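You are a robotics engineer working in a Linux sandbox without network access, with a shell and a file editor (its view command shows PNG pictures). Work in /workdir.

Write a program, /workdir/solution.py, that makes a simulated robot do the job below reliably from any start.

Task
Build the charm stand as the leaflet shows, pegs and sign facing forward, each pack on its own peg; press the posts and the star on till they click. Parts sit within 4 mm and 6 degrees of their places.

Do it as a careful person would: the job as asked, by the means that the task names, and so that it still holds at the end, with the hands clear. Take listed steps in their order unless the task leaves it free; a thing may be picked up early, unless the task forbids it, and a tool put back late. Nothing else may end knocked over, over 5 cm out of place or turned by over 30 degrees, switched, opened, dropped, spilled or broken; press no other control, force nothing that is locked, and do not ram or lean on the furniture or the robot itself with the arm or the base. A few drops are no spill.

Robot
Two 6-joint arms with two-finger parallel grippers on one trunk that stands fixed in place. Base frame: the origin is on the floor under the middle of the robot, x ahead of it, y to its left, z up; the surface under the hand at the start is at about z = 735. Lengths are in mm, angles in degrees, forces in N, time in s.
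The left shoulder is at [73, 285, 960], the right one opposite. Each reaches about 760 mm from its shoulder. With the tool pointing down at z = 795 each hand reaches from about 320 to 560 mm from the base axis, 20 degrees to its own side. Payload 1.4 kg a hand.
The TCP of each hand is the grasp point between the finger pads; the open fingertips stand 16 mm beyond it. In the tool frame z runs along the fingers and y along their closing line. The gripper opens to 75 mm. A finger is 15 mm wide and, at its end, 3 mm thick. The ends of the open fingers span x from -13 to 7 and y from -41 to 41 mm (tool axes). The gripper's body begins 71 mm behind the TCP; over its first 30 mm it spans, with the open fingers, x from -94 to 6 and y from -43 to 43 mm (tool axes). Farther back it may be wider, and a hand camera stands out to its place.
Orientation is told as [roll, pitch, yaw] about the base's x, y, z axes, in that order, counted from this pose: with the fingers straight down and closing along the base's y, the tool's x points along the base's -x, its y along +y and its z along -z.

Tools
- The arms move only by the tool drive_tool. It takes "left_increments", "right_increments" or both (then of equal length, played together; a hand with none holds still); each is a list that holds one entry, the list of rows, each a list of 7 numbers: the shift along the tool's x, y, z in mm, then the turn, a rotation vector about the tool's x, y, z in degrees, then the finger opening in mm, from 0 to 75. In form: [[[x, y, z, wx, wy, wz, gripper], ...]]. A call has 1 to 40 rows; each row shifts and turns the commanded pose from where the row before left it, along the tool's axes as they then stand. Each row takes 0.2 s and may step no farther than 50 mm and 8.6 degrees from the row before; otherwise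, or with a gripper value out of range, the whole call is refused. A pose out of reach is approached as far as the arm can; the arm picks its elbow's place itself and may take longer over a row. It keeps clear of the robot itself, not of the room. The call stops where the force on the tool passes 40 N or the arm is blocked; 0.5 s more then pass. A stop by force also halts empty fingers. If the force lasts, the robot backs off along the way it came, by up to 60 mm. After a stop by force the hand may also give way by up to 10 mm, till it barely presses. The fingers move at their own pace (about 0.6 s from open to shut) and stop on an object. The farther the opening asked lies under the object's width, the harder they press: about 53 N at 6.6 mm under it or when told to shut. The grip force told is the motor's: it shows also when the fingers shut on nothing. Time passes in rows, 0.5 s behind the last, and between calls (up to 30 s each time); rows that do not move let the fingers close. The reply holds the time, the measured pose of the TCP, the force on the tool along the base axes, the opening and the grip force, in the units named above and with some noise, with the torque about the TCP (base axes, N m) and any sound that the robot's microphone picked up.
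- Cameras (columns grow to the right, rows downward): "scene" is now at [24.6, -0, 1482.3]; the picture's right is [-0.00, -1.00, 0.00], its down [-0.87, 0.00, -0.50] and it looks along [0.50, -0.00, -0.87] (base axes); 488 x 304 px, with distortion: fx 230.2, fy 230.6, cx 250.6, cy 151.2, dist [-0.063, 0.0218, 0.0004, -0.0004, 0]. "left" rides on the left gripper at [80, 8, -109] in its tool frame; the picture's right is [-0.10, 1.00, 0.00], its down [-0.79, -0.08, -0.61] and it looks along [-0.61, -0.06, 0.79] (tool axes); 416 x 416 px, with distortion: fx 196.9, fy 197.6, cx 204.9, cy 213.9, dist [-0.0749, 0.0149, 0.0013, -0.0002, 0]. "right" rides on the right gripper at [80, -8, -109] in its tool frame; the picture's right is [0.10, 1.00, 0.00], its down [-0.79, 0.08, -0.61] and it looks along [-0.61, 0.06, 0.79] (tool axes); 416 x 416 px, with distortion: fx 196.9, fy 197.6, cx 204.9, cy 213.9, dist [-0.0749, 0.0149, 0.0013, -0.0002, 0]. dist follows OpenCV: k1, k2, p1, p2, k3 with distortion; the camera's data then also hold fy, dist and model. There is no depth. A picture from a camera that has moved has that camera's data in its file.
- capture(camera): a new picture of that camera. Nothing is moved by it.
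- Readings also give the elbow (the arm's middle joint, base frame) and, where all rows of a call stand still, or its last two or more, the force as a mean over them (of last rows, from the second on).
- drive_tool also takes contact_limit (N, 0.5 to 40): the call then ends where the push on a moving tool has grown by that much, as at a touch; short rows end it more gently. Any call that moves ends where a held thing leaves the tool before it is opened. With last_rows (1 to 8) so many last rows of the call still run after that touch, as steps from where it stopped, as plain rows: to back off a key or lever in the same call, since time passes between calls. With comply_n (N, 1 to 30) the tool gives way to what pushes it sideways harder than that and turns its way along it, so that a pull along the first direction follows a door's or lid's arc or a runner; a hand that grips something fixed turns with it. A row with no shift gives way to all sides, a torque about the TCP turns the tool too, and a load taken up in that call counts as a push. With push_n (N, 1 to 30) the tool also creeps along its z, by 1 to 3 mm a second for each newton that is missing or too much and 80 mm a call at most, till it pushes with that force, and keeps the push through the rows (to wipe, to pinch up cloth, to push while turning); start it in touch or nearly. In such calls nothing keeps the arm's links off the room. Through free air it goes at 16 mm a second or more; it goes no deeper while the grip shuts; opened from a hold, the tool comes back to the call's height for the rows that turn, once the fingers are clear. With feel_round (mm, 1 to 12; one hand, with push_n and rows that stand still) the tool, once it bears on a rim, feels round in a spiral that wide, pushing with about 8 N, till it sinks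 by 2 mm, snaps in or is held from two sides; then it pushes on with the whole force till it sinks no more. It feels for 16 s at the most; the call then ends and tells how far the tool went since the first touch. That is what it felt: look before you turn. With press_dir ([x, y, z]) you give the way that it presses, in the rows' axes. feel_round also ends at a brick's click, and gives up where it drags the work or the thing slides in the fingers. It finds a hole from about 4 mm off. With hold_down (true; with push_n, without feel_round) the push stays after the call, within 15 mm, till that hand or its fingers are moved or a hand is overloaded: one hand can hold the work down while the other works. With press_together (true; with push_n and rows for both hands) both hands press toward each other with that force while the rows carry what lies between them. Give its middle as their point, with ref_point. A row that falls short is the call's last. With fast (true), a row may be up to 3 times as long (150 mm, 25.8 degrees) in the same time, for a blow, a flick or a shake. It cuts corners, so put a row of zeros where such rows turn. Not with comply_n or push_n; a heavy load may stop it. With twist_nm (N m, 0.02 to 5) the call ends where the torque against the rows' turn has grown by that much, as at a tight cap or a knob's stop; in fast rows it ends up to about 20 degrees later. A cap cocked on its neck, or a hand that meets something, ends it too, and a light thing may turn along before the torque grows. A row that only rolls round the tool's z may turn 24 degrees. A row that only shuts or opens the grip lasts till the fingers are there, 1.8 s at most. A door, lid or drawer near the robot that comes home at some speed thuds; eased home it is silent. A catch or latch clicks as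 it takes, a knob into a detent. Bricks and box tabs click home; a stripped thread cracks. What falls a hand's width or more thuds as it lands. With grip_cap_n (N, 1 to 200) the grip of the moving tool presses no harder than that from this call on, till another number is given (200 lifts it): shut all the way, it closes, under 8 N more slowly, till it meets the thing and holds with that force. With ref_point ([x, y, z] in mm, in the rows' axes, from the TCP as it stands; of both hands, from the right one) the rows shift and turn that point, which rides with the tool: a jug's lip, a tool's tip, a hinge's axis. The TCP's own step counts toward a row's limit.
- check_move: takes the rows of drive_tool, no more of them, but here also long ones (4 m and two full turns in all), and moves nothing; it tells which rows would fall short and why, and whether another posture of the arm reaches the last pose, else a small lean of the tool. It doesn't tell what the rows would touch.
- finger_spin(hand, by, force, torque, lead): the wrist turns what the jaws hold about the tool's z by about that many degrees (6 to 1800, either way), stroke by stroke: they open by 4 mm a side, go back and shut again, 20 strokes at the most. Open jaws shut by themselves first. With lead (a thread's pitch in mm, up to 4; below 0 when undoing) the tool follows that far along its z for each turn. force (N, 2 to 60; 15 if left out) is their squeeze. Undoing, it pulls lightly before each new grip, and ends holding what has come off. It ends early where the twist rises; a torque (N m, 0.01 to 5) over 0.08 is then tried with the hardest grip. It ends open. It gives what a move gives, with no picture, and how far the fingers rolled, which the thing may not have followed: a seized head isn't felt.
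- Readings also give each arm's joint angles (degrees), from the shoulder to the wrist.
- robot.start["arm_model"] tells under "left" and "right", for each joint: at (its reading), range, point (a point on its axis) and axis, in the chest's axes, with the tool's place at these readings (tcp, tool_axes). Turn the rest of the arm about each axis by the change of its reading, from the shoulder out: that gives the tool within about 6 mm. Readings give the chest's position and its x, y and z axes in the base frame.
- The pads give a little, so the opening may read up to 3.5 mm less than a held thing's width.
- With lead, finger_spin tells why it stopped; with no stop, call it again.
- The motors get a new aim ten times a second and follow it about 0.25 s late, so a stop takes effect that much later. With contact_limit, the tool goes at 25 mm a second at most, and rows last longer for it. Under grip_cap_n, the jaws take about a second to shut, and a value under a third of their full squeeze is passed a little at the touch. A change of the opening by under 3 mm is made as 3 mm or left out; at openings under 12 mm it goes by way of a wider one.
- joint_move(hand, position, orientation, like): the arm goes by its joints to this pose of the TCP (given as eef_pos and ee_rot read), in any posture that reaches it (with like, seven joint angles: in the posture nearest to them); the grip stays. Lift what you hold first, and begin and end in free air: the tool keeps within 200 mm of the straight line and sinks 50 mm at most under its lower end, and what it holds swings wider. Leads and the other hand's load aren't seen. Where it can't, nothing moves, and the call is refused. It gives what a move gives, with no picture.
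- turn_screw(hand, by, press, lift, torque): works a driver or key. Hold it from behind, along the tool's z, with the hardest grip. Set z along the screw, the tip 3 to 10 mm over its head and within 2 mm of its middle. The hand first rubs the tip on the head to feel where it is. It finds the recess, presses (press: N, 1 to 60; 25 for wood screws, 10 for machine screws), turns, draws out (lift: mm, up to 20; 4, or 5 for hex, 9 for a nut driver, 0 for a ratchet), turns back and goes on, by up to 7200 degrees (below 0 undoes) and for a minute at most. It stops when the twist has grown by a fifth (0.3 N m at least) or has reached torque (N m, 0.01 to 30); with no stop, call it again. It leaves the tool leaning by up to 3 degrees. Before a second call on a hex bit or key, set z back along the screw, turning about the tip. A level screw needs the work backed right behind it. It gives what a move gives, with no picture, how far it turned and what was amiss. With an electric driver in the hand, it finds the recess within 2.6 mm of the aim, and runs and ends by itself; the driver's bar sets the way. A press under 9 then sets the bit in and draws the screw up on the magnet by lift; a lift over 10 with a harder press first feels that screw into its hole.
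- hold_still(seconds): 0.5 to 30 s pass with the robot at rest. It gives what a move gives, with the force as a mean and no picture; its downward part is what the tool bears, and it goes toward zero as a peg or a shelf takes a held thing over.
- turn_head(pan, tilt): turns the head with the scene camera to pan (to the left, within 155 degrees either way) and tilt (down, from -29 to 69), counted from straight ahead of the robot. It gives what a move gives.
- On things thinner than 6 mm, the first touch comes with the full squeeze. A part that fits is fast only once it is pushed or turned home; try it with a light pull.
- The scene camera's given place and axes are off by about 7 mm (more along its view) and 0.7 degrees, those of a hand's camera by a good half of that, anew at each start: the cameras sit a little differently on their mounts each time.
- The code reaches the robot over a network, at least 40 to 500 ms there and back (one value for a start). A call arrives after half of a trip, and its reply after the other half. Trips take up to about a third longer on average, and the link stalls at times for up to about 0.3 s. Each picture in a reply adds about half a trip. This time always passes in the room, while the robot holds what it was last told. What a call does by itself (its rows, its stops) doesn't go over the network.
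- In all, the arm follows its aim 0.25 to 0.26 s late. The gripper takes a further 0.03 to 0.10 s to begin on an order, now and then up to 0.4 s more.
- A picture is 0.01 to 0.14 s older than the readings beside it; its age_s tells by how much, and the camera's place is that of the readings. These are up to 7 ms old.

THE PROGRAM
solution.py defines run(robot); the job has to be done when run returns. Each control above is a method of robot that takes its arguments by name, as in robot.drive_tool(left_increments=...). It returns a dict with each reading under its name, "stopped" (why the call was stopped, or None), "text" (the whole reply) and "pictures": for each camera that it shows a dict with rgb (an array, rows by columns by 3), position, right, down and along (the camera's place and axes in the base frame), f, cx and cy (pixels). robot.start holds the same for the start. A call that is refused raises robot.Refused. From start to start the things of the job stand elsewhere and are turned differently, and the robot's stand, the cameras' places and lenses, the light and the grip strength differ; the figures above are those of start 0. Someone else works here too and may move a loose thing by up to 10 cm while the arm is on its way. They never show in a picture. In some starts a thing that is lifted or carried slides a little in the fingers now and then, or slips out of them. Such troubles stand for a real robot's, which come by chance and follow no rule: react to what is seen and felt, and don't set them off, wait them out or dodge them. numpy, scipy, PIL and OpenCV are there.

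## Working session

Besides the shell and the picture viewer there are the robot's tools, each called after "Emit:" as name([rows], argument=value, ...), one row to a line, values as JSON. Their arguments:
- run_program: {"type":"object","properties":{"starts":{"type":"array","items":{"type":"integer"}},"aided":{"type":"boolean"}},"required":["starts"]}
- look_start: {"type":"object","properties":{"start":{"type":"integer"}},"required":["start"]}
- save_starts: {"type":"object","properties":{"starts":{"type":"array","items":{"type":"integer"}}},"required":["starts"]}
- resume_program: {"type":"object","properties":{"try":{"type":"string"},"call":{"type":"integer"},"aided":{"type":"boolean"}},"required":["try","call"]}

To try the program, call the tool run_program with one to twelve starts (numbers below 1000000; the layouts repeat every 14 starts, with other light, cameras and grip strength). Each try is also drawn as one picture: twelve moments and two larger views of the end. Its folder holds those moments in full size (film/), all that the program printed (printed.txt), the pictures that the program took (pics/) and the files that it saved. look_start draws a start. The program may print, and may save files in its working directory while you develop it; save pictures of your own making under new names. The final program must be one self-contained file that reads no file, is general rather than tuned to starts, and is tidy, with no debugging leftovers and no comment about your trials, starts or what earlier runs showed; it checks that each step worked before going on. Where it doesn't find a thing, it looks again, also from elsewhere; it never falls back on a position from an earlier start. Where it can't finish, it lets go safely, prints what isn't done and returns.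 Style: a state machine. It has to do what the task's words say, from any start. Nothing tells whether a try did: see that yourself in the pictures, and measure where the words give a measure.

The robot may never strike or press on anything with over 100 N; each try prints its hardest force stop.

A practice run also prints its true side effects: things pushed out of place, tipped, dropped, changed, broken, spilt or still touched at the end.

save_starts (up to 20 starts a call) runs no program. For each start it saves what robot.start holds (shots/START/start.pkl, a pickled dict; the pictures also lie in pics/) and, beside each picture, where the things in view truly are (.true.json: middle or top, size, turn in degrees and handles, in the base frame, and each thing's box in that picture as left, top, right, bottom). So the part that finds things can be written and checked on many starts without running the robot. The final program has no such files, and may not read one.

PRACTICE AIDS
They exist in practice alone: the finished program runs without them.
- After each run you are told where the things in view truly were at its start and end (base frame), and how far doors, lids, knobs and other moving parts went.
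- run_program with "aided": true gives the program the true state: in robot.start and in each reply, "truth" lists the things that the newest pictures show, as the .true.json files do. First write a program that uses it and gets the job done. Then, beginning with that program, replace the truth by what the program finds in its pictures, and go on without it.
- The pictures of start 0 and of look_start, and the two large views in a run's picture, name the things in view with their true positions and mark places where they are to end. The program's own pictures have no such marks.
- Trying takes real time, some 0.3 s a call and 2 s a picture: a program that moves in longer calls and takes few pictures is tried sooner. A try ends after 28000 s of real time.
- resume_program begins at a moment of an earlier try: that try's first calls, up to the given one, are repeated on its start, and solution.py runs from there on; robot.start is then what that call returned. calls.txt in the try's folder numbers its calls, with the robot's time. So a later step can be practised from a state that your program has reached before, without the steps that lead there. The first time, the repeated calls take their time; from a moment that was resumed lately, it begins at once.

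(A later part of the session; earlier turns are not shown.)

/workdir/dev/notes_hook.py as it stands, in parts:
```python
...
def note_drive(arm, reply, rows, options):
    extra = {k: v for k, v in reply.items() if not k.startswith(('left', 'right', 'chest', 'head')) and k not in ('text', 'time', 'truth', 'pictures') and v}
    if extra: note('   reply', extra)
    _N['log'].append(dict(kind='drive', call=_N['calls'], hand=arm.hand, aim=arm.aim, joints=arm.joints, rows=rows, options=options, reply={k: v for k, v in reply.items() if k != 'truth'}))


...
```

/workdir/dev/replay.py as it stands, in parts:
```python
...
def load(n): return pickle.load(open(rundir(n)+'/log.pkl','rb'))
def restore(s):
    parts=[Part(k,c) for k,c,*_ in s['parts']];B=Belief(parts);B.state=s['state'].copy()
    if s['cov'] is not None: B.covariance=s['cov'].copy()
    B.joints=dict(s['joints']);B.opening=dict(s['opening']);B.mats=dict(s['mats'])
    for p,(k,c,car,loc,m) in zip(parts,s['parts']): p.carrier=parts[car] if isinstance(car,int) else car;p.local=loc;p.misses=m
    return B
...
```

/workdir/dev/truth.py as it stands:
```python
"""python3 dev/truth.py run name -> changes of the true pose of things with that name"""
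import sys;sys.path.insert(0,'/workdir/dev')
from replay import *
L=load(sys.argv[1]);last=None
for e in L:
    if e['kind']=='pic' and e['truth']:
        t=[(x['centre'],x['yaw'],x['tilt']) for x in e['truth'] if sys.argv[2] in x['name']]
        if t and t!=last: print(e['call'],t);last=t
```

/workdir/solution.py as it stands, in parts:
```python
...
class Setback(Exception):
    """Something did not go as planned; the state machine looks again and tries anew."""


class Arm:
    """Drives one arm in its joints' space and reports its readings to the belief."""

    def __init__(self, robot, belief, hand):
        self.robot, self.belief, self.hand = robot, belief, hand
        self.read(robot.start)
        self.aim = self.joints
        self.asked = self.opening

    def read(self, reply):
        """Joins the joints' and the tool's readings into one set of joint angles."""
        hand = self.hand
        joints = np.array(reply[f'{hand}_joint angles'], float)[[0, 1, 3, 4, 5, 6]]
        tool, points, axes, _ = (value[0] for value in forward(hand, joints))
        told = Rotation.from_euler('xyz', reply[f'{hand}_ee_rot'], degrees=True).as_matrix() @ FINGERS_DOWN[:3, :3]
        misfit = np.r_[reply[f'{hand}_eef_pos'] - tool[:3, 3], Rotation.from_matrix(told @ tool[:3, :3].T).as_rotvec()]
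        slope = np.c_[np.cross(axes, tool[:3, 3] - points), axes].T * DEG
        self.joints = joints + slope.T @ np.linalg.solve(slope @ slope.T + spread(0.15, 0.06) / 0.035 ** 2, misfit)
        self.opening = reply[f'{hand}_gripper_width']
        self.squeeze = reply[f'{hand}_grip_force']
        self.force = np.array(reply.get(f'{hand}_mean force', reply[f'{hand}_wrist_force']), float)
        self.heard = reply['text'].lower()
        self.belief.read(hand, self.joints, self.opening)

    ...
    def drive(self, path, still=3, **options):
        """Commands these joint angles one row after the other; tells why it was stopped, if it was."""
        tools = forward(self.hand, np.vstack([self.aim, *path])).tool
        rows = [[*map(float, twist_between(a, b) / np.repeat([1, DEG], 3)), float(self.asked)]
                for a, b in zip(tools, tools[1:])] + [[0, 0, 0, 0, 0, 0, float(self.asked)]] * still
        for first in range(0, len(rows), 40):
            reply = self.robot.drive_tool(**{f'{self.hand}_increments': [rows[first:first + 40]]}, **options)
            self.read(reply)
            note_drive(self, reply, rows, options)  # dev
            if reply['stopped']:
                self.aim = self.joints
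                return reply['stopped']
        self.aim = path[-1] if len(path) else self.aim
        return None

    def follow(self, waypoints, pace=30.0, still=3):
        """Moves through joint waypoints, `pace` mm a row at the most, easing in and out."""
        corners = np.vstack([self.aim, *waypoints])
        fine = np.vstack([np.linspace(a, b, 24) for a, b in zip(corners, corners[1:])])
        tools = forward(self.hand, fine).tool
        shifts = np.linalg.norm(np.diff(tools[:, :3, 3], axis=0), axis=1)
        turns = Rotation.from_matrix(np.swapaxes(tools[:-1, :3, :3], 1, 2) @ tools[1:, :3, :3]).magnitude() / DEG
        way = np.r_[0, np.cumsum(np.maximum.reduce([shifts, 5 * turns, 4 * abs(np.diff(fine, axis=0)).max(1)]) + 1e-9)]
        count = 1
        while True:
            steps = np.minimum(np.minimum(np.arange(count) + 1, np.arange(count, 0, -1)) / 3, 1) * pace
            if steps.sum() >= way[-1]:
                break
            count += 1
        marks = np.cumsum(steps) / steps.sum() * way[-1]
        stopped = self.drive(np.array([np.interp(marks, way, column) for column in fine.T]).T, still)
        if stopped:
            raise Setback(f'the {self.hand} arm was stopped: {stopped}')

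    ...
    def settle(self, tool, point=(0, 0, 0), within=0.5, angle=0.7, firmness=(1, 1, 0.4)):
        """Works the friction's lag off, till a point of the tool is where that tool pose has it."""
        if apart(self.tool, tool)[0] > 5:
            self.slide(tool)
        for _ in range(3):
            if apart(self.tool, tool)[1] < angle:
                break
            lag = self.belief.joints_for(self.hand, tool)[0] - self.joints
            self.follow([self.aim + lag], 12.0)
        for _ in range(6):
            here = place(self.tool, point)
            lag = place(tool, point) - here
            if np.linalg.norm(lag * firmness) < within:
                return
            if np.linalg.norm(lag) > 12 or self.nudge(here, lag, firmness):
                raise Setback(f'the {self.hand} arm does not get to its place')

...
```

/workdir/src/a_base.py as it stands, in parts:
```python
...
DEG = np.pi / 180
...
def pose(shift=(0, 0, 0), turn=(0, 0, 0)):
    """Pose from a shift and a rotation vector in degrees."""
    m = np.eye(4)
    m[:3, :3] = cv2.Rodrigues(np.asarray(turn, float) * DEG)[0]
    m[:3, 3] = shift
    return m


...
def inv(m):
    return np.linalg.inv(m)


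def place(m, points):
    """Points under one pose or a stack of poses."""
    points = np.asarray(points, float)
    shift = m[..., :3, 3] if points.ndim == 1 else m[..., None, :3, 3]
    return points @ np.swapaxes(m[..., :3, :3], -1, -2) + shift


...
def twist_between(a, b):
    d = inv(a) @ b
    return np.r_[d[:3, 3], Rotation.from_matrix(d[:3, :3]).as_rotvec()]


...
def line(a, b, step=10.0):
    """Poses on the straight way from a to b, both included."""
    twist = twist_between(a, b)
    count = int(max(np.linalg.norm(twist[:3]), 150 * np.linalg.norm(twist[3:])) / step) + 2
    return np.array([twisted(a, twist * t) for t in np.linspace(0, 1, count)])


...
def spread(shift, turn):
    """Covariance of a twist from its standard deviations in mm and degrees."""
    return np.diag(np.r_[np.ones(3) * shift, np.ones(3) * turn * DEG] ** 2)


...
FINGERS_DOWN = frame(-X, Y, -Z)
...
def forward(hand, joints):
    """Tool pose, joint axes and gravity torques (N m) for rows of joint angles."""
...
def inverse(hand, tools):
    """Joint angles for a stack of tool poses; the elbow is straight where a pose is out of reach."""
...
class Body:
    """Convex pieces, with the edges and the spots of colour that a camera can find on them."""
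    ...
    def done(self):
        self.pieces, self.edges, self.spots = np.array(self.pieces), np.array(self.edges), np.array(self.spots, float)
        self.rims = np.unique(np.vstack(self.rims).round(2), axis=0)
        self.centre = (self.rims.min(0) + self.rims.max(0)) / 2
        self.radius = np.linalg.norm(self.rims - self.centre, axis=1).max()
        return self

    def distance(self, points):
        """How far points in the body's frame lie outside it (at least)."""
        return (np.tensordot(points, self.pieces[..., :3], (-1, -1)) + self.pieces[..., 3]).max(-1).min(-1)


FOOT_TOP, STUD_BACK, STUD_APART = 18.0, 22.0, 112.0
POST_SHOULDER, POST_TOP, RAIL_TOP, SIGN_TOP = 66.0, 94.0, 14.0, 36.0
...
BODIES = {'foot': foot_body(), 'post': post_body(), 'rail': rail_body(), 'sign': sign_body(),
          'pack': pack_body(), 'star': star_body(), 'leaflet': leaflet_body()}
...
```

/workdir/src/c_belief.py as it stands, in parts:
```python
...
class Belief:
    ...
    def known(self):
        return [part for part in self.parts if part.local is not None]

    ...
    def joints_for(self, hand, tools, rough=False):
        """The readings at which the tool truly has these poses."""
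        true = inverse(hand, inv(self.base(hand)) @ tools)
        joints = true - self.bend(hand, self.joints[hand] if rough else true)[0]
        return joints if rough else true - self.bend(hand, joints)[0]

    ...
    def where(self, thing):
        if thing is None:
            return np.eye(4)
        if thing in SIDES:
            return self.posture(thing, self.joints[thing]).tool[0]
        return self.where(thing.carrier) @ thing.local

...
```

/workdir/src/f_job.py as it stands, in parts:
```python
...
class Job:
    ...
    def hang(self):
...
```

View /workdir/tmp/a.png

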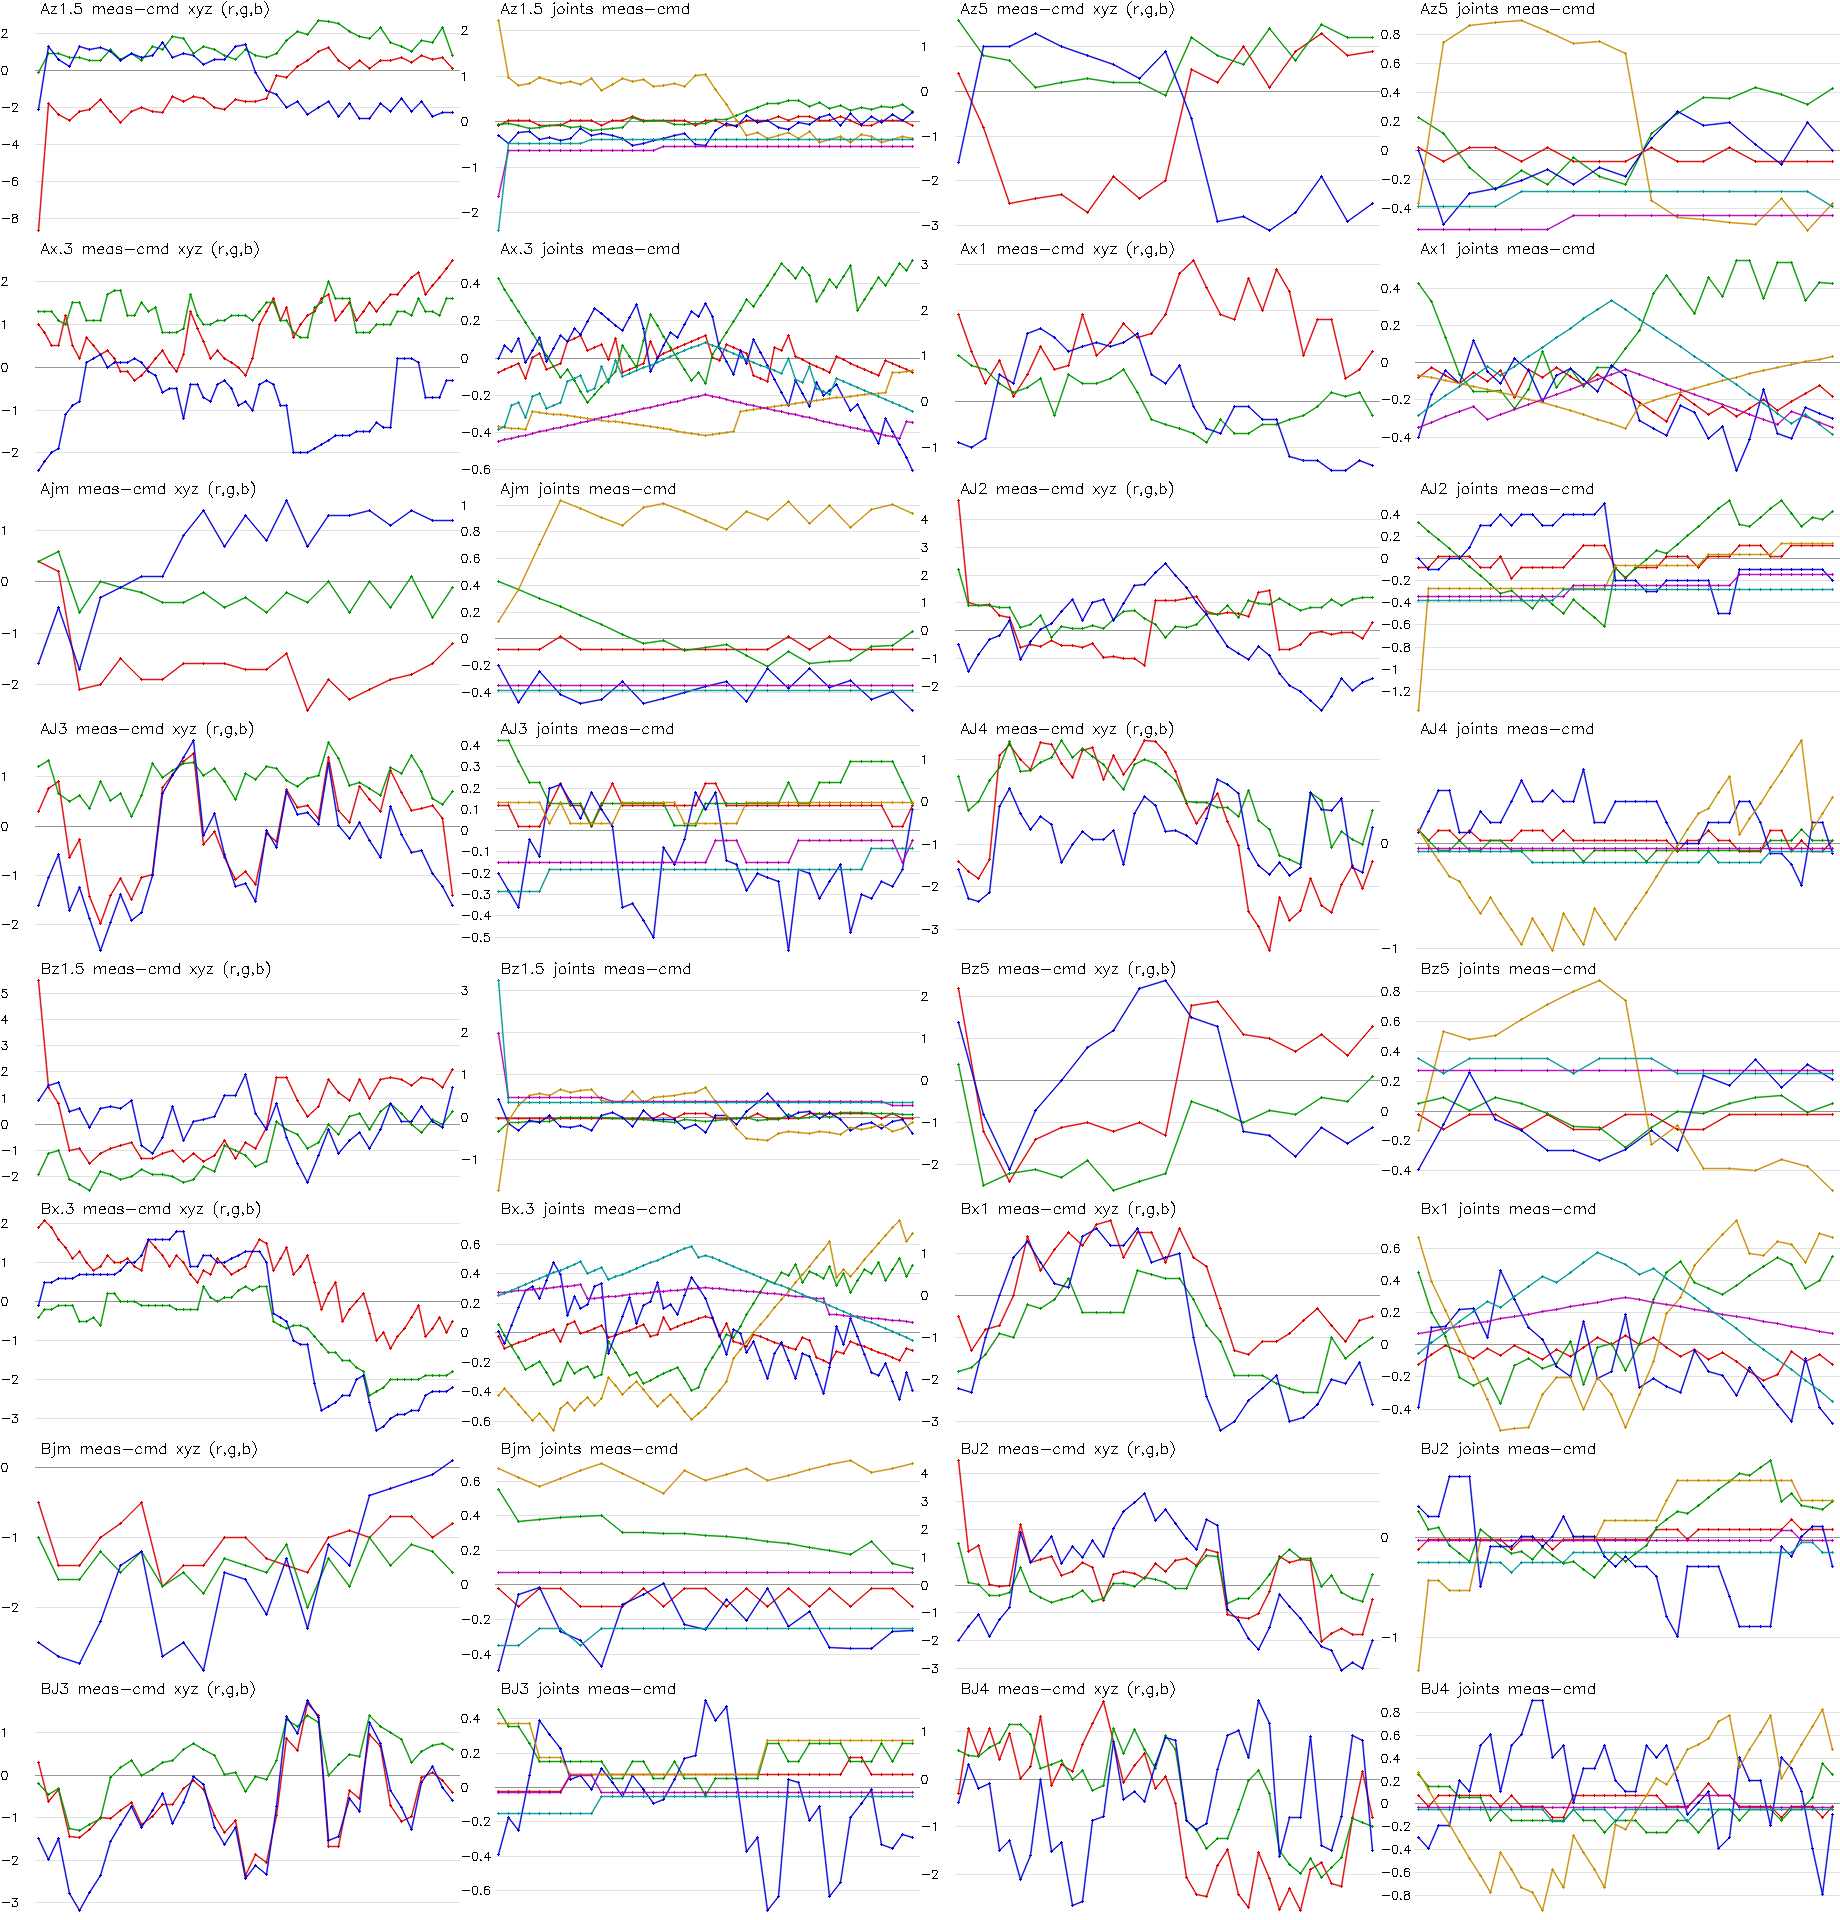

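```bash
cd /workdir && tail -1 runs/011_start12/out.txt
python3 - <<'E'
import sys;sys.path.insert(0,'dev')
from replay import *
L=load(11);last={}
for e in L:
    if e['kind']=='pic' and e['truth']:
        f=[x for x in e['truth'] if 'foot' in x['name']]
        if not f: continue
        F=pose(f[0]['centre'],(f[0]['yaw']+90)*Z)
        t=[(x['name'][:6],tuple(place(inv(F),x['centre']).round(1).tolist()),(x['yaw']-f[0]['yaw']+45)%90-45,x['tilt']) for x in e['truth'] if x['name'] in('square post','peg rail') and np.linalg.norm(np.array(x['centre'])[:2]-F[:2,3])<125]
        if t!=last and e['call']<490: print(e['call'],f[0]['tilt'],t);last=t
E
sed -n 420,520p runs/011_start12/out.txt | grep -v "STATE\|pic\|thread" | cut -c1-190 | tail -32
```

```text
647 1137 real 1616.49 cpu 111.61
6 0 []
36 0 [('square', (18.0, 115.0, 80.0), 1.0, 1)]
45 0 [('square', (21.0, 111.0, 65.0), 0.0, 1)]
50 0 [('square', (22.0, 111.0, 67.0), 0.0, 0)]
54 0 [('square', (17.0, 110.0, 68.0), -1.0, 6)]
78 0 [('square', (17.0, 113.0, 50.0), 0.0, 7)]
93 0 [('square', (20.0, 115.4, 48.0), 0.0, 4)]
100 0 [('square', (21.1, 111.4, 49.0), -1.0, 0)]
110 0 [('square', (21.1, 111.4, 49.0), -1.0, 0), ('square', (22.1, -118.6, 80.0), 1.0, 1)]
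119 0 [('square', (21.1, 111.4, 49.0), -1.0, 0), ('square', (21.0, -113.7, 67.0), 1.0, 0)]
137 0 [('square', (21.0, 112.4, 49.0), -1.0, 0), ('square', (24.0, -112.6, 50.0), 0.0, 3)]
152 1 [('square', (22.0, 112.4, 49.0), 0.0, 1), ('square', (25.0, -113.6, 49.0), 0.0, 4)]
159 0 [('square', (22.0, 112.4, 49.0), 0.0, 0), ('square', (23.0, -111.6, 49.0), 0.0, 0)]
171 0 [('peg ra', (-4.0, -1.1, 114.0), 0.0, 1), ('square', (22.0, 112.4, 49.0), 0.0, 0), ('square', (23.0, -111.6, 49.0), 0.0, 0)]
182 0 [('peg ra', (1.0, 0.0, 106.0), 0.0, 1), ('square', (22.0, 112.4, 49.0), 0.0, 0), ('square', (23.0, -111.6, 49.0), 0.0, 0)]
192 0 [('peg ra', (3.0, -1.9, 103.0), -1.0, 0), ('square', (22.0, 112.4, 49.0), 0.0, 0), ('square', (23.0, -111.6, 49.0), 0.0, 0)]
197 0 [('peg ra', (2.0, 1.0, 75.0), 0.0, 0), ('square', (22.0, 112.4, 49.0), 0.0, 0), ('square', (23.0, -111.6, 49.0), 0.0, 0)]
225 0 [('peg ra', (2.0, 0.0, 75.0), 0.0, 0), ('square', (22.0, 112.4, 49.0), 0.0, 0), ('square', (23.0, -111.6, 49.0), 0.0, 0)]
261 0 [('peg ra', (0.9, 1.1, 75.0), 0.0, 0), ('square', (22.2, 112.8, 49.0), -1.0, 0), ('square', (21.8, -111.7, 49.0), -1.0, 0)]
266 0 [('peg ra', (0.9, 1.1, 75.0), 0.0, 3), ('square', (22.2, 112.8, 49.0), -1.0, 0), ('square', (21.8, -111.7, 49.0), -1.0, 0)]
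303 0 [('peg ra', (1.1, -0.9, 75.0), 0.0, 0), ('square', (22.2, 111.3, 49.0), -1.0, 0), ('square', (21.9, -112.0, 49.0), -1.0, 0)]
309 0 [('peg ra', (1.1, -0.9, 75.0), 0.0, 3), ('square', (22.2, 111.3, 49.0), -1.0, 0), ('square', (21.9, -112.0, 49.0), -1.0, 0)]
320 0 [('peg ra', (1.1, -0.9, 75.0), 0.0, 3), ('square', (8.0, 114.6, 163.0), 4.0, 0), ('square', (22.2, 111.3, 49.0), -1.0, 0), ('square', (21.9, -112.0, 49.0), -1.0, 0)]
328 0 [('peg ra', (1.1, -0.9, 75.0), 0.0, 3), ('square', (8.2, 110.6, 145.0), 3.0, 2), ('square', (22.2, 111.3, 49.0), -1.0, 0), ('square', (21.9, -112.0, 49.0), -1.0, 0)]
333 0 [('peg ra', (1.1, -0.9, 74.0), 0.0, 4), ('square', (10.1, 112.7, 143.0), 3.0, 2), ('square', (23.2, 111.4, 49.0), -1.0, 0), ('square', (21.9, -112.0, 49.0), -1.0, 0)]
348 0 [('peg ra', (1.0, 0.1, 74.0), 0.0, 4), ('square', (12.8, 118.8, 143.0), 2.0, 2), ('square', (23.2, 112.4, 49.0), -1.0, 0), ('square', (21.9, -112.0, 49.0), -1.0, 0)]
355 0 [('peg ra', (1.0, 0.1, 74.0), 0.0, 4), ('square', (23.2, 112.4, 49.0), -1.0, 0), ('square', (21.9, -112.0, 49.0), -1.0, 0)]
370 0 [('peg ra', (1.0, 0.1, 74.0), 0.0, 4), ('square', (17.9, -113.2, 167.0), 4.0, 1), ('square', (23.2, 112.4, 49.0), -1.0, 0), ('square', (21.9, -112.0, 49.0), -1.0, 0)]
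374 0 [('peg ra', (1.0, 0.1, 74.0), 0.0, 4), ('square', (18.9, -113.2, 149.0), 2.0, 1), ('square', (23.2, 112.4, 49.0), -1.0, 0), ('square', (21.9, -112.0, 49.0), -1.0, 0)]
381 0 [('peg ra', (1.0, 0.1, 74.0), 0.0, 4), ('square', (18.9, -113.2, 148.0), 2.0, 1), ('square', (23.2, 112.4, 49.0), -1.0, 0), ('square', (21.9, -112.0, 49.0), -1.0, 0)]
386 0 [('peg ra', (1.0, 0.1, 74.0), 0.0, 4), ('square', (18.9, -113.2, 149.0), 2.0, 1), ('square', (23.2, 112.4, 49.0), -1.0, 0), ('square', (21.9, -112.0, 49.0), -1.0, 0)]
412 0 [('peg ra', (1.0, 0.1, 75.0), 0.0, 3), ('square', (20.9, -113.1, 130.0), 2.0, 1), ('square', (23.2, 112.4, 49.0), -1.0, 0), ('square', (20.9, -112.1, 49.0), -1.0, 0)]
427 5 [('peg ra', (7.0, -0.6, 74.0), 0.0, 4), ('square', (32.9, -112.4, 127.0), 2.0, 5), ('square', (25.2, 111.5, 47.0), -1.0, 5), ('square', (25.9, -111.8, 47.0), 0.0, 5)]
434 0 [('peg ra', (1.1, -0.9, 75.0), 0.0, 1), ('square', (21.9, -112.0, 129.0), 2.0, 0), ('square', (21.2, 112.3, 49.0), 0.0, 0), ('square', (21.9, -112.0, 49.0), 0.0, 0)]
446 0 [('peg ra', (1.1, -0.9, 75.0), 0.0, 1), ('peg ra', (-9.9, -2.5, 201.0), 1.0, 1), ('square', (21.9, -112.0, 129.0), 2.0, 0), ('square', (21.2, 112.3, 49.0), 0.0, 0), ('square', (21.9, -112.0, 49.0), 0.0, 0)]
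450 0 [('peg ra', (1.1, -0.9, 75.0), 0.0, 1), ('peg ra', (-10.0, 0.5, 187.0), 3.0, 1), ('square', (21.9, -112.0, 129.0), 2.0, 0), ('square', (21.2, 112.3, 49.0), 0.0, 0), ('square', (21.9, -112.0, 49.0), 0.0, 0)]
485 0 [('peg ra', (1.1, -0.9, 75.0), 0.0, 1), ('peg ra', (-10.0, -0.5, 161.0), 3.0, 13), ('square', (21.9, -112.0, 129.0), 2.0, 0), ('square', (21.2, 112.3, 49.0), 0.0, 0), ('square', (21.9, -112.0, 49.0), 0.0, 0)]
488 0 [('peg ra', (1.1, -0.9, 75.0), 0.0, 1), ('peg ra', (-38.9, 17.0, 84.0), -9.0, 1), ('square', (21.9, -112.0, 129.0), 2.0, 0), ('square', (21.2, 112.3, 49.0), 0.0, 0), ('square', (21.9, -112.0, 49.0), 0.0, 0)]
565 979 check green pack [-1.5  7.1  5.6] [-10.5  -1.   -3.8]
565 979 move pink pack None <right w40 at[ 296. -352.  761.] pitch14 yaw32 open60 back[-9. -6. 54.] c0.7> <right w40 at[ 298. -364.  761.] pitch14 yaw60 open60 back[-5. -9. 54.] c0.7>
577 1004 closed 39.20 16.50
582 1014 lower [-1.4  0.3  5.6] [-1.   0.8  0.5] [ 0.7  0.2 -0.3]
583 1016 lower [-1.5  0.3  3.9] [-1.4  0.9  0.6] [ 0.9  0.2 -0.3]
584 1017 lower [ 1.4 -0.2  2. ] [-1.2  0.5  0.7] [ 1.1  0.3 -0.3]
585 1018 lower [ 0.9 -0.4  0.3] [-0.1  0.2  0.8] [ 1.3  0.3 -0.3]
586 1020 lower [ 1.2  0.3 -0.1] [-1.7  0.6  3.2] [ 1.4  0.4 -0.2]
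589 1025 move pink pack pack1@66 <right w40 at[ 296. -366.  758.] pitch52 yaw59 open60 back[-16. -27.  39.] c0.6> <right w40 at[415. -22. 854.] pitch52 yaw10 open48 back[-32.   6.  38.] c4.4
597 1042 closed 38.90 17.10
600 1052 align [-15.2  -6.    3.8] [ 0.4  1.3 -0.6]
608 1064 align [ 3.6 -1.4 -0.5] [-0.6 -0.8 -0.4]
613 1071 align [-0.5 -0.5  0.6] [-0.1  0.2  0.1]
627 1093    reply {'heard': 'pop'}
635 1105 check pink pack [  8.2   4.4 -16.5] [-15.7   0.3   2.6]
635 1105 move sign sign1@0 <left w20 at[639. 199. 757.] pitch52 yaw-60 open40 back[-16.  28.  39.] c0.8> <left w20 at[445. -86. 935.] pitch52 yaw-89 open40 back[-0. 32. 39.] c1.0>
644 1128 closed 19.40 57.70
647 1137 real 1616.49 cpu 111.61
```

```bash
cd /workdir; ls -l --time-style=full-iso runs/012_start12 runs/011_start12 tmp/x1.py | cut -c30-; python3 dev/replay.py 11 "[45,50,54]" 4 3 "(150,110,270,300)"; python3 - <<'E'
import sys;sys.path.insert(0,'dev')
from replay import *
L={e['call']:e for e in load(11) if e['kind']=='pic'}
for c in (36,45,50,54,78):
    B=restore(L[c]['after']);p=[p for p in B.known() if p.carrier=='right'][0]
    B0=restore(L[36]['before']);p0=B0.parts[B.parts.index(p)]
    t=twist_between(p0.local,p.local);print(c,t[:3],t[3:]/DEG)
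E
```

```text
 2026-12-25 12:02:36.128079479 +0000 tmp/x1.py



4507 1970-01-01 00:00:00.000000000 +0000 calls.txt
4096 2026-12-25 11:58:48.155549603 +0000 film
8352 1970-01-01 00:00:00.000000000 +0000 film.png
7566 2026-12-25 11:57:39.519552685 +0000 log.pkl
6481 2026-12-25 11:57:39.439552689 +0000 out.txt
2288 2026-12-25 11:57:39.206592151 +0000 pics
  35 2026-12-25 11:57:39.439552689 +0000 printed.txt
1236 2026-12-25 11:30:41.859682239 +0000 solution.py



361 1970-01-01 00:00:00.000000000 +0000 calls.txt
096 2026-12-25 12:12:37.367512364 +0000 film
598 1970-01-01 00:00:00.000000000 +0000 film.png
096 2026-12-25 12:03:27.515237083 +0000 pics
  0 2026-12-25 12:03:27.498072218 +0000 printed.txt
677 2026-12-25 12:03:27.165130310 +0000 solution.py
869 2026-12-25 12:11:57.159514169 +0000 x.pkl
36 [ 0.1  -0.02  1.43] [ 0.23 -0.17  0.38]
45 [ 0.01 -0.23  1.58] [ 0.33 -0.09  0.59]
50 [-0.17 -0.08 -0.23] [-6.53 -0.07  0.94]
54 [-0.29 -0.22 -0.7 ] [-6.71 -0.03  1.1 ]
78 [-0.01 -5.94 -0.2 ] [-6.77 -0.21  0.68]
```

View /workdir/tmp/a.png

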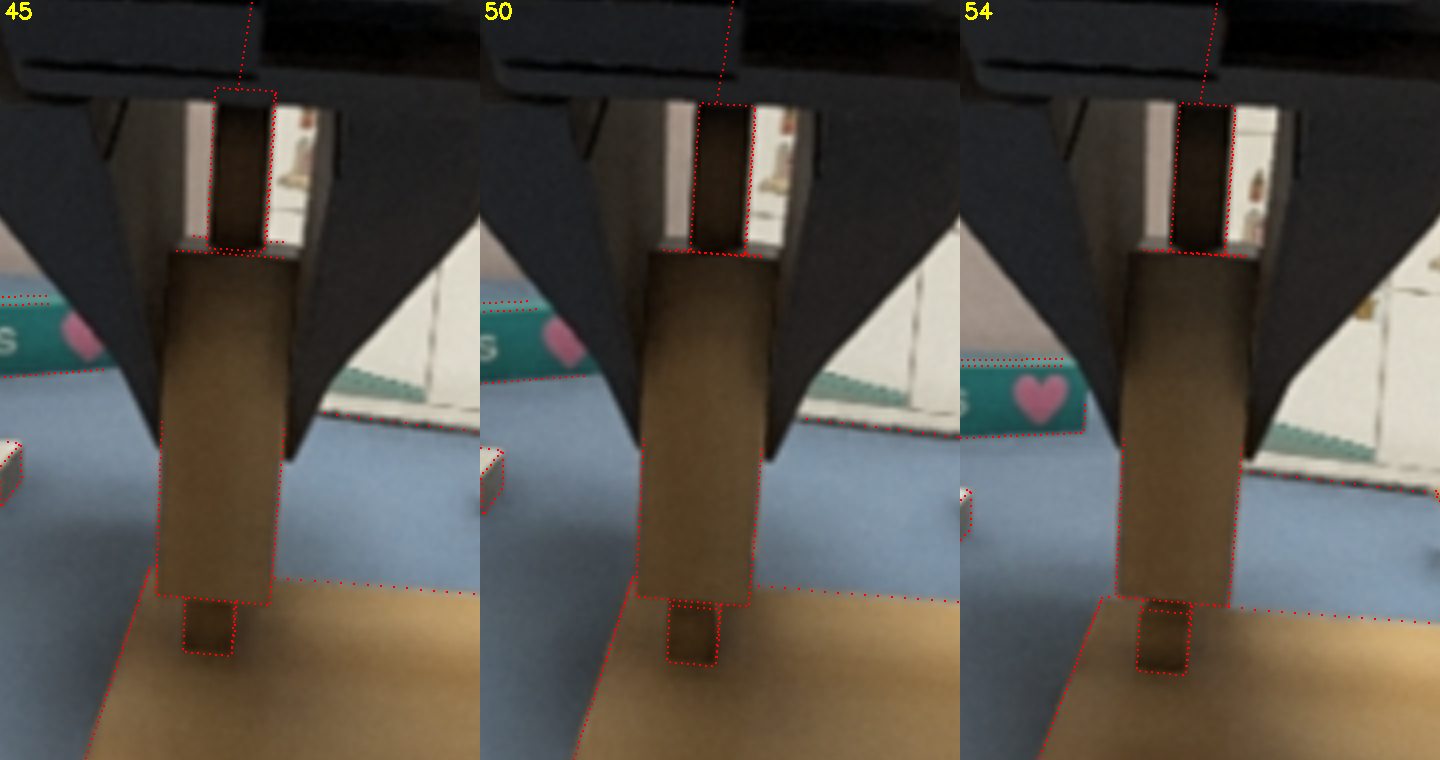

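```bash
cd /workdir
cat > src/d_motion.py <<'E'
from c_belief import *  # dev


# ---------------------------------------------------------------- moving an arm

class Setback(Exception):
    """Something did not go as planned; the state machine looks again and tries anew."""


class Arm:
    """Drives one arm in its joints' space and reports its readings to the belief."""

    def __init__(self, robot, belief, hand):
        self.robot, self.belief, self.hand = robot, belief, hand
        self.heard = ''
        self.read(robot.start)
        self.aim = self.joints
        self.asked = self.opening

    def read(self, reply):
        """Joins the joints' and the tool's readings into one set of joint angles."""
        hand = self.hand
        joints = np.array(reply[f'{hand}_joint angles'], float)[[0, 1, 3, 4, 5, 6]]
        tool, points, axes, _ = (value[0] for value in forward(hand, joints))
        told = Rotation.from_euler('xyz', reply[f'{hand}_ee_rot'], degrees=True).as_matrix() @ FINGERS_DOWN[:3, :3]
        misfit = np.r_[reply[f'{hand}_eef_pos'] - tool[:3, 3], Rotation.from_matrix(told @ tool[:3, :3].T).as_rotvec()]
        slope = np.c_[np.cross(axes, tool[:3, 3] - points), axes].T * DEG
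        self.joints = joints + slope.T @ np.linalg.solve(slope @ slope.T + spread(0.15, 0.06) / 0.035 ** 2, misfit)
        self.opening = reply[f'{hand}_gripper_width']
        self.bearing = reply[f'{hand}_wrist_force'][2]
        self.heard += str(reply.get('heard') or '')
        self.belief.read(hand, self.joints, self.opening)

    @property
    def tool(self):
        return self.belief.where(self.hand)

    def anchor(self, tool):
        """Sets the command to a pose close by, so that `aim` is known exactly."""
        angles = Rotation.from_matrix(tool[:3, :3] @ FINGERS_DOWN[:3, :3].T).as_euler('xyz', degrees=True)
        self.aim = inverse(self.hand, tool)[0]
        self.read(self.robot.joint_move(hand=self.hand, position=tool[:3, 3].tolist(), orientation=angles.tolist(),
                                        like=np.insert(self.aim, 2, 0).tolist()))

    def drive(self, path, still, **options):
        """Commands these joint angles one row after the other, and then `still` rows of rest."""
        tools = forward(self.hand, np.vstack([self.aim, *path])).tool
        rows = [[*map(float, twist_between(a, b) / np.repeat([1, DEG], 3)), float(self.asked)]
                for a, b in zip(tools, tools[1:])] + [[0, 0, 0, 0, 0, 0, float(self.asked)]] * still
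        for first in range(0, len(rows), 40):
            reply = self.robot.drive_tool(**{f'{self.hand}_increments': [rows[first:first + 40]]}, **options)
            self.read(reply)
            note_drive(self, reply, rows, options)  # dev
            if reply['stopped']:
                self.aim = self.joints
                raise Setback(f'the {self.hand} arm was stopped: {reply["stopped"]}')
        self.aim = path[-1] if len(path) else self.aim

    def follow(self, waypoints, pace=36.0, still=3):
        """Moves through joint waypoints, `pace` mm a row at the most, easing in and out."""
        corners = np.vstack([self.aim, *waypoints])
        fine = np.vstack([np.linspace(a, b, 24) for a, b in zip(corners, corners[1:])])
        tools = forward(self.hand, fine).tool
        shifts = np.linalg.norm(np.diff(tools[:, :3, 3], axis=0), axis=1)
        turns = Rotation.from_matrix(np.swapaxes(tools[:-1, :3, :3], 1, 2) @ tools[1:, :3, :3]).magnitude() / DEG
        way = np.r_[0, np.cumsum(np.maximum.reduce([shifts, 5 * turns, 4 * abs(np.diff(fine, axis=0)).max(1)]) + 1e-9)]
        for count in itertools.count(1):
            steps = np.minimum(np.minimum(np.arange(count) + 1, np.arange(count, 0, -1)) / 3, 1) * pace
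            if steps.sum() >= way[-1]:
                break
        marks = np.cumsum(steps) / steps.sum() * way[-1]
        self.drive(np.array([np.interp(marks, way, column) for column in fine.T]).T, still)

    def slide(self, tool, still=1):
        """Moves the tool straight to a pose. The command keeps its lead, which makes up for the friction."""
        joints = self.belief.joints_for(self.hand, line(self.tool, tool))
        self.follow(self.aim + joints[1:] - joints[0], 14.0, still)

    def shift(self, by, still=1):
        self.slide(pose(by) @ self.tool, still)

    def creep(self, tool, point, way, within, angle):
        """Comes to a pose along `way` in shrinking steps, steering a point of the tool onto its line."""
        for _ in range(12):
            here = place(self.tool, point)
            lag = place(tool, point) - here
            ahead = lag @ way
            aside = lag - ahead * way
            turn = Rotation.from_matrix(tool[:3, :3] @ self.tool[:3, :3].T).as_rotvec() / DEG
            askew = np.linalg.norm(turn) > angle
            note_creep(ahead, aside, turn, self)  # dev
            if abs(ahead) < 1.2 and np.linalg.norm(aside) < within and not askew:
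                return
            step = ahead if ahead < -1.2 else np.clip(ahead, 0, max(0.55 * ahead, 2.5))
            self.slide(pose(here + step * way + 0.8 * aside, turn * askew) @ pose(-here) @ self.tool)
        if np.linalg.norm(lag) > 3:
            raise Setback(f'the {self.hand} arm does not get to its place')

    def set_fingers(self, opening, squeeze=200):
        self.asked = float(np.clip(opening, 0, 75))
        self.drive([], 2, grip_cap_n=squeeze)
E
python3 - <<'E'
s=open('src/a_base.py').read()
s=s.replace('''    def distance(self, points):
        """How far points''','''    def rests(self):
        """The poses in which it can lie on a level top, with its origin over the top's."""
        hull = ConvexHull(np.vstack(self.corners))
        volumes = [ConvexHull(corners).volume for corners in self.corners]
        middle = np.average([corners.mean(0) for corners in self.corners], 0, volumes)
        rests = []
        for plane in np.unique(hull.equations.round(3), axis=0):
            turn = Rotation.align_vectors([-Z], [plane[:3]])[0]
            rest = pose(-plane[3] * Z, turn.as_rotvec() / DEG)
            points = place(rest, hull.points)
            sole = ConvexHull(points[points[:, 2] < 0.3, :2], qhull_options='QJ').equations
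            if (sole @ np.r_[place(rest, middle)[:2], 1]).max() < -0.2 * place(rest, middle)[2]:
                rests.append(rest)
        return rests

    def distance(self, points):
        """How far points''')
s=s.replace('''FOOT_TOP, STUD_BACK''','''def joined(members):
    """One body from bodies and their poses; the first gives the spots."""
    whole = Body()
    for body, at in members:
        whole.pieces += list(body.pieces @ inv(at))
        whole.corners += [place(at, corners) for corners in body.corners]
        whole.rims.append(place(at, body.rims))
        a, b, normal, other_normal, rounded = np.split(body.edges, [3, 6, 9, 12], 1)
        whole.edges += list(np.c_[place(at, a), place(at, b), normal @ at[:3, :3].T, other_normal @ at[:3, :3].T, rounded])
    whole.spots = list(place(members[0][1], members[0][0].spots))
    return whole.done()


FOOT_TOP, STUD_BACK''',1)
open('src/a_base.py','w').write(s)
E
python3 - <<'E'
import sys;sys.path.insert(0,'src')
from a_base import *
np.set_printoptions(precision=2,suppress=True)
for k,b in BODIES.items():
    if k in('leaflet','foot'):continue
    print(k,[(r[2,:3],round(r[2,3],1)) for r in b.rests()])
E
```

```text
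post [(array([1., 0., 0.]), np.float64(10.9)), (array([0., 1., 0.]), np.float64(10.9)), (array([0., 0., 1.]), np.float64(-0.0)), (array([ 0., -1.,  0.]), np.float64(10.9)), (array([-1.,  0.,  0.]), np.float64(10.9))]
rail [(array([0., 0., 1.]), np.float64(0.0)), (array([-0.,  0., -1.]), np.float64(14.0)), (array([-1.,  0.,  0.]), np.float64(11.0))]
sign [(array([1., 0., 0.]), np.float64(10.0)), (array([0., 0., 1.]), np.float64(-0.0)), (array([-1.,  0.,  0.]), np.float64(10.0))]
pack [(array([1., 0., 0.]), np.float64(9.0)), (array([0., 1., 0.]), np.float64(20.0)), (array([0., 0., 1.]), np.float64(-0.0)), (array([ 0., -1.,  0.]), np.float64(20.0)), (array([-1.,  0.,  0.]), np.float64(9.0))]
star [(array([ 0.  ,  0.59, -0.81]), np.float64(31.1)), (array([0., 0., 1.]), np.float64(-0.0)), (array([-0.  , -0.59, -0.81]), np.float64(31.1))]
```

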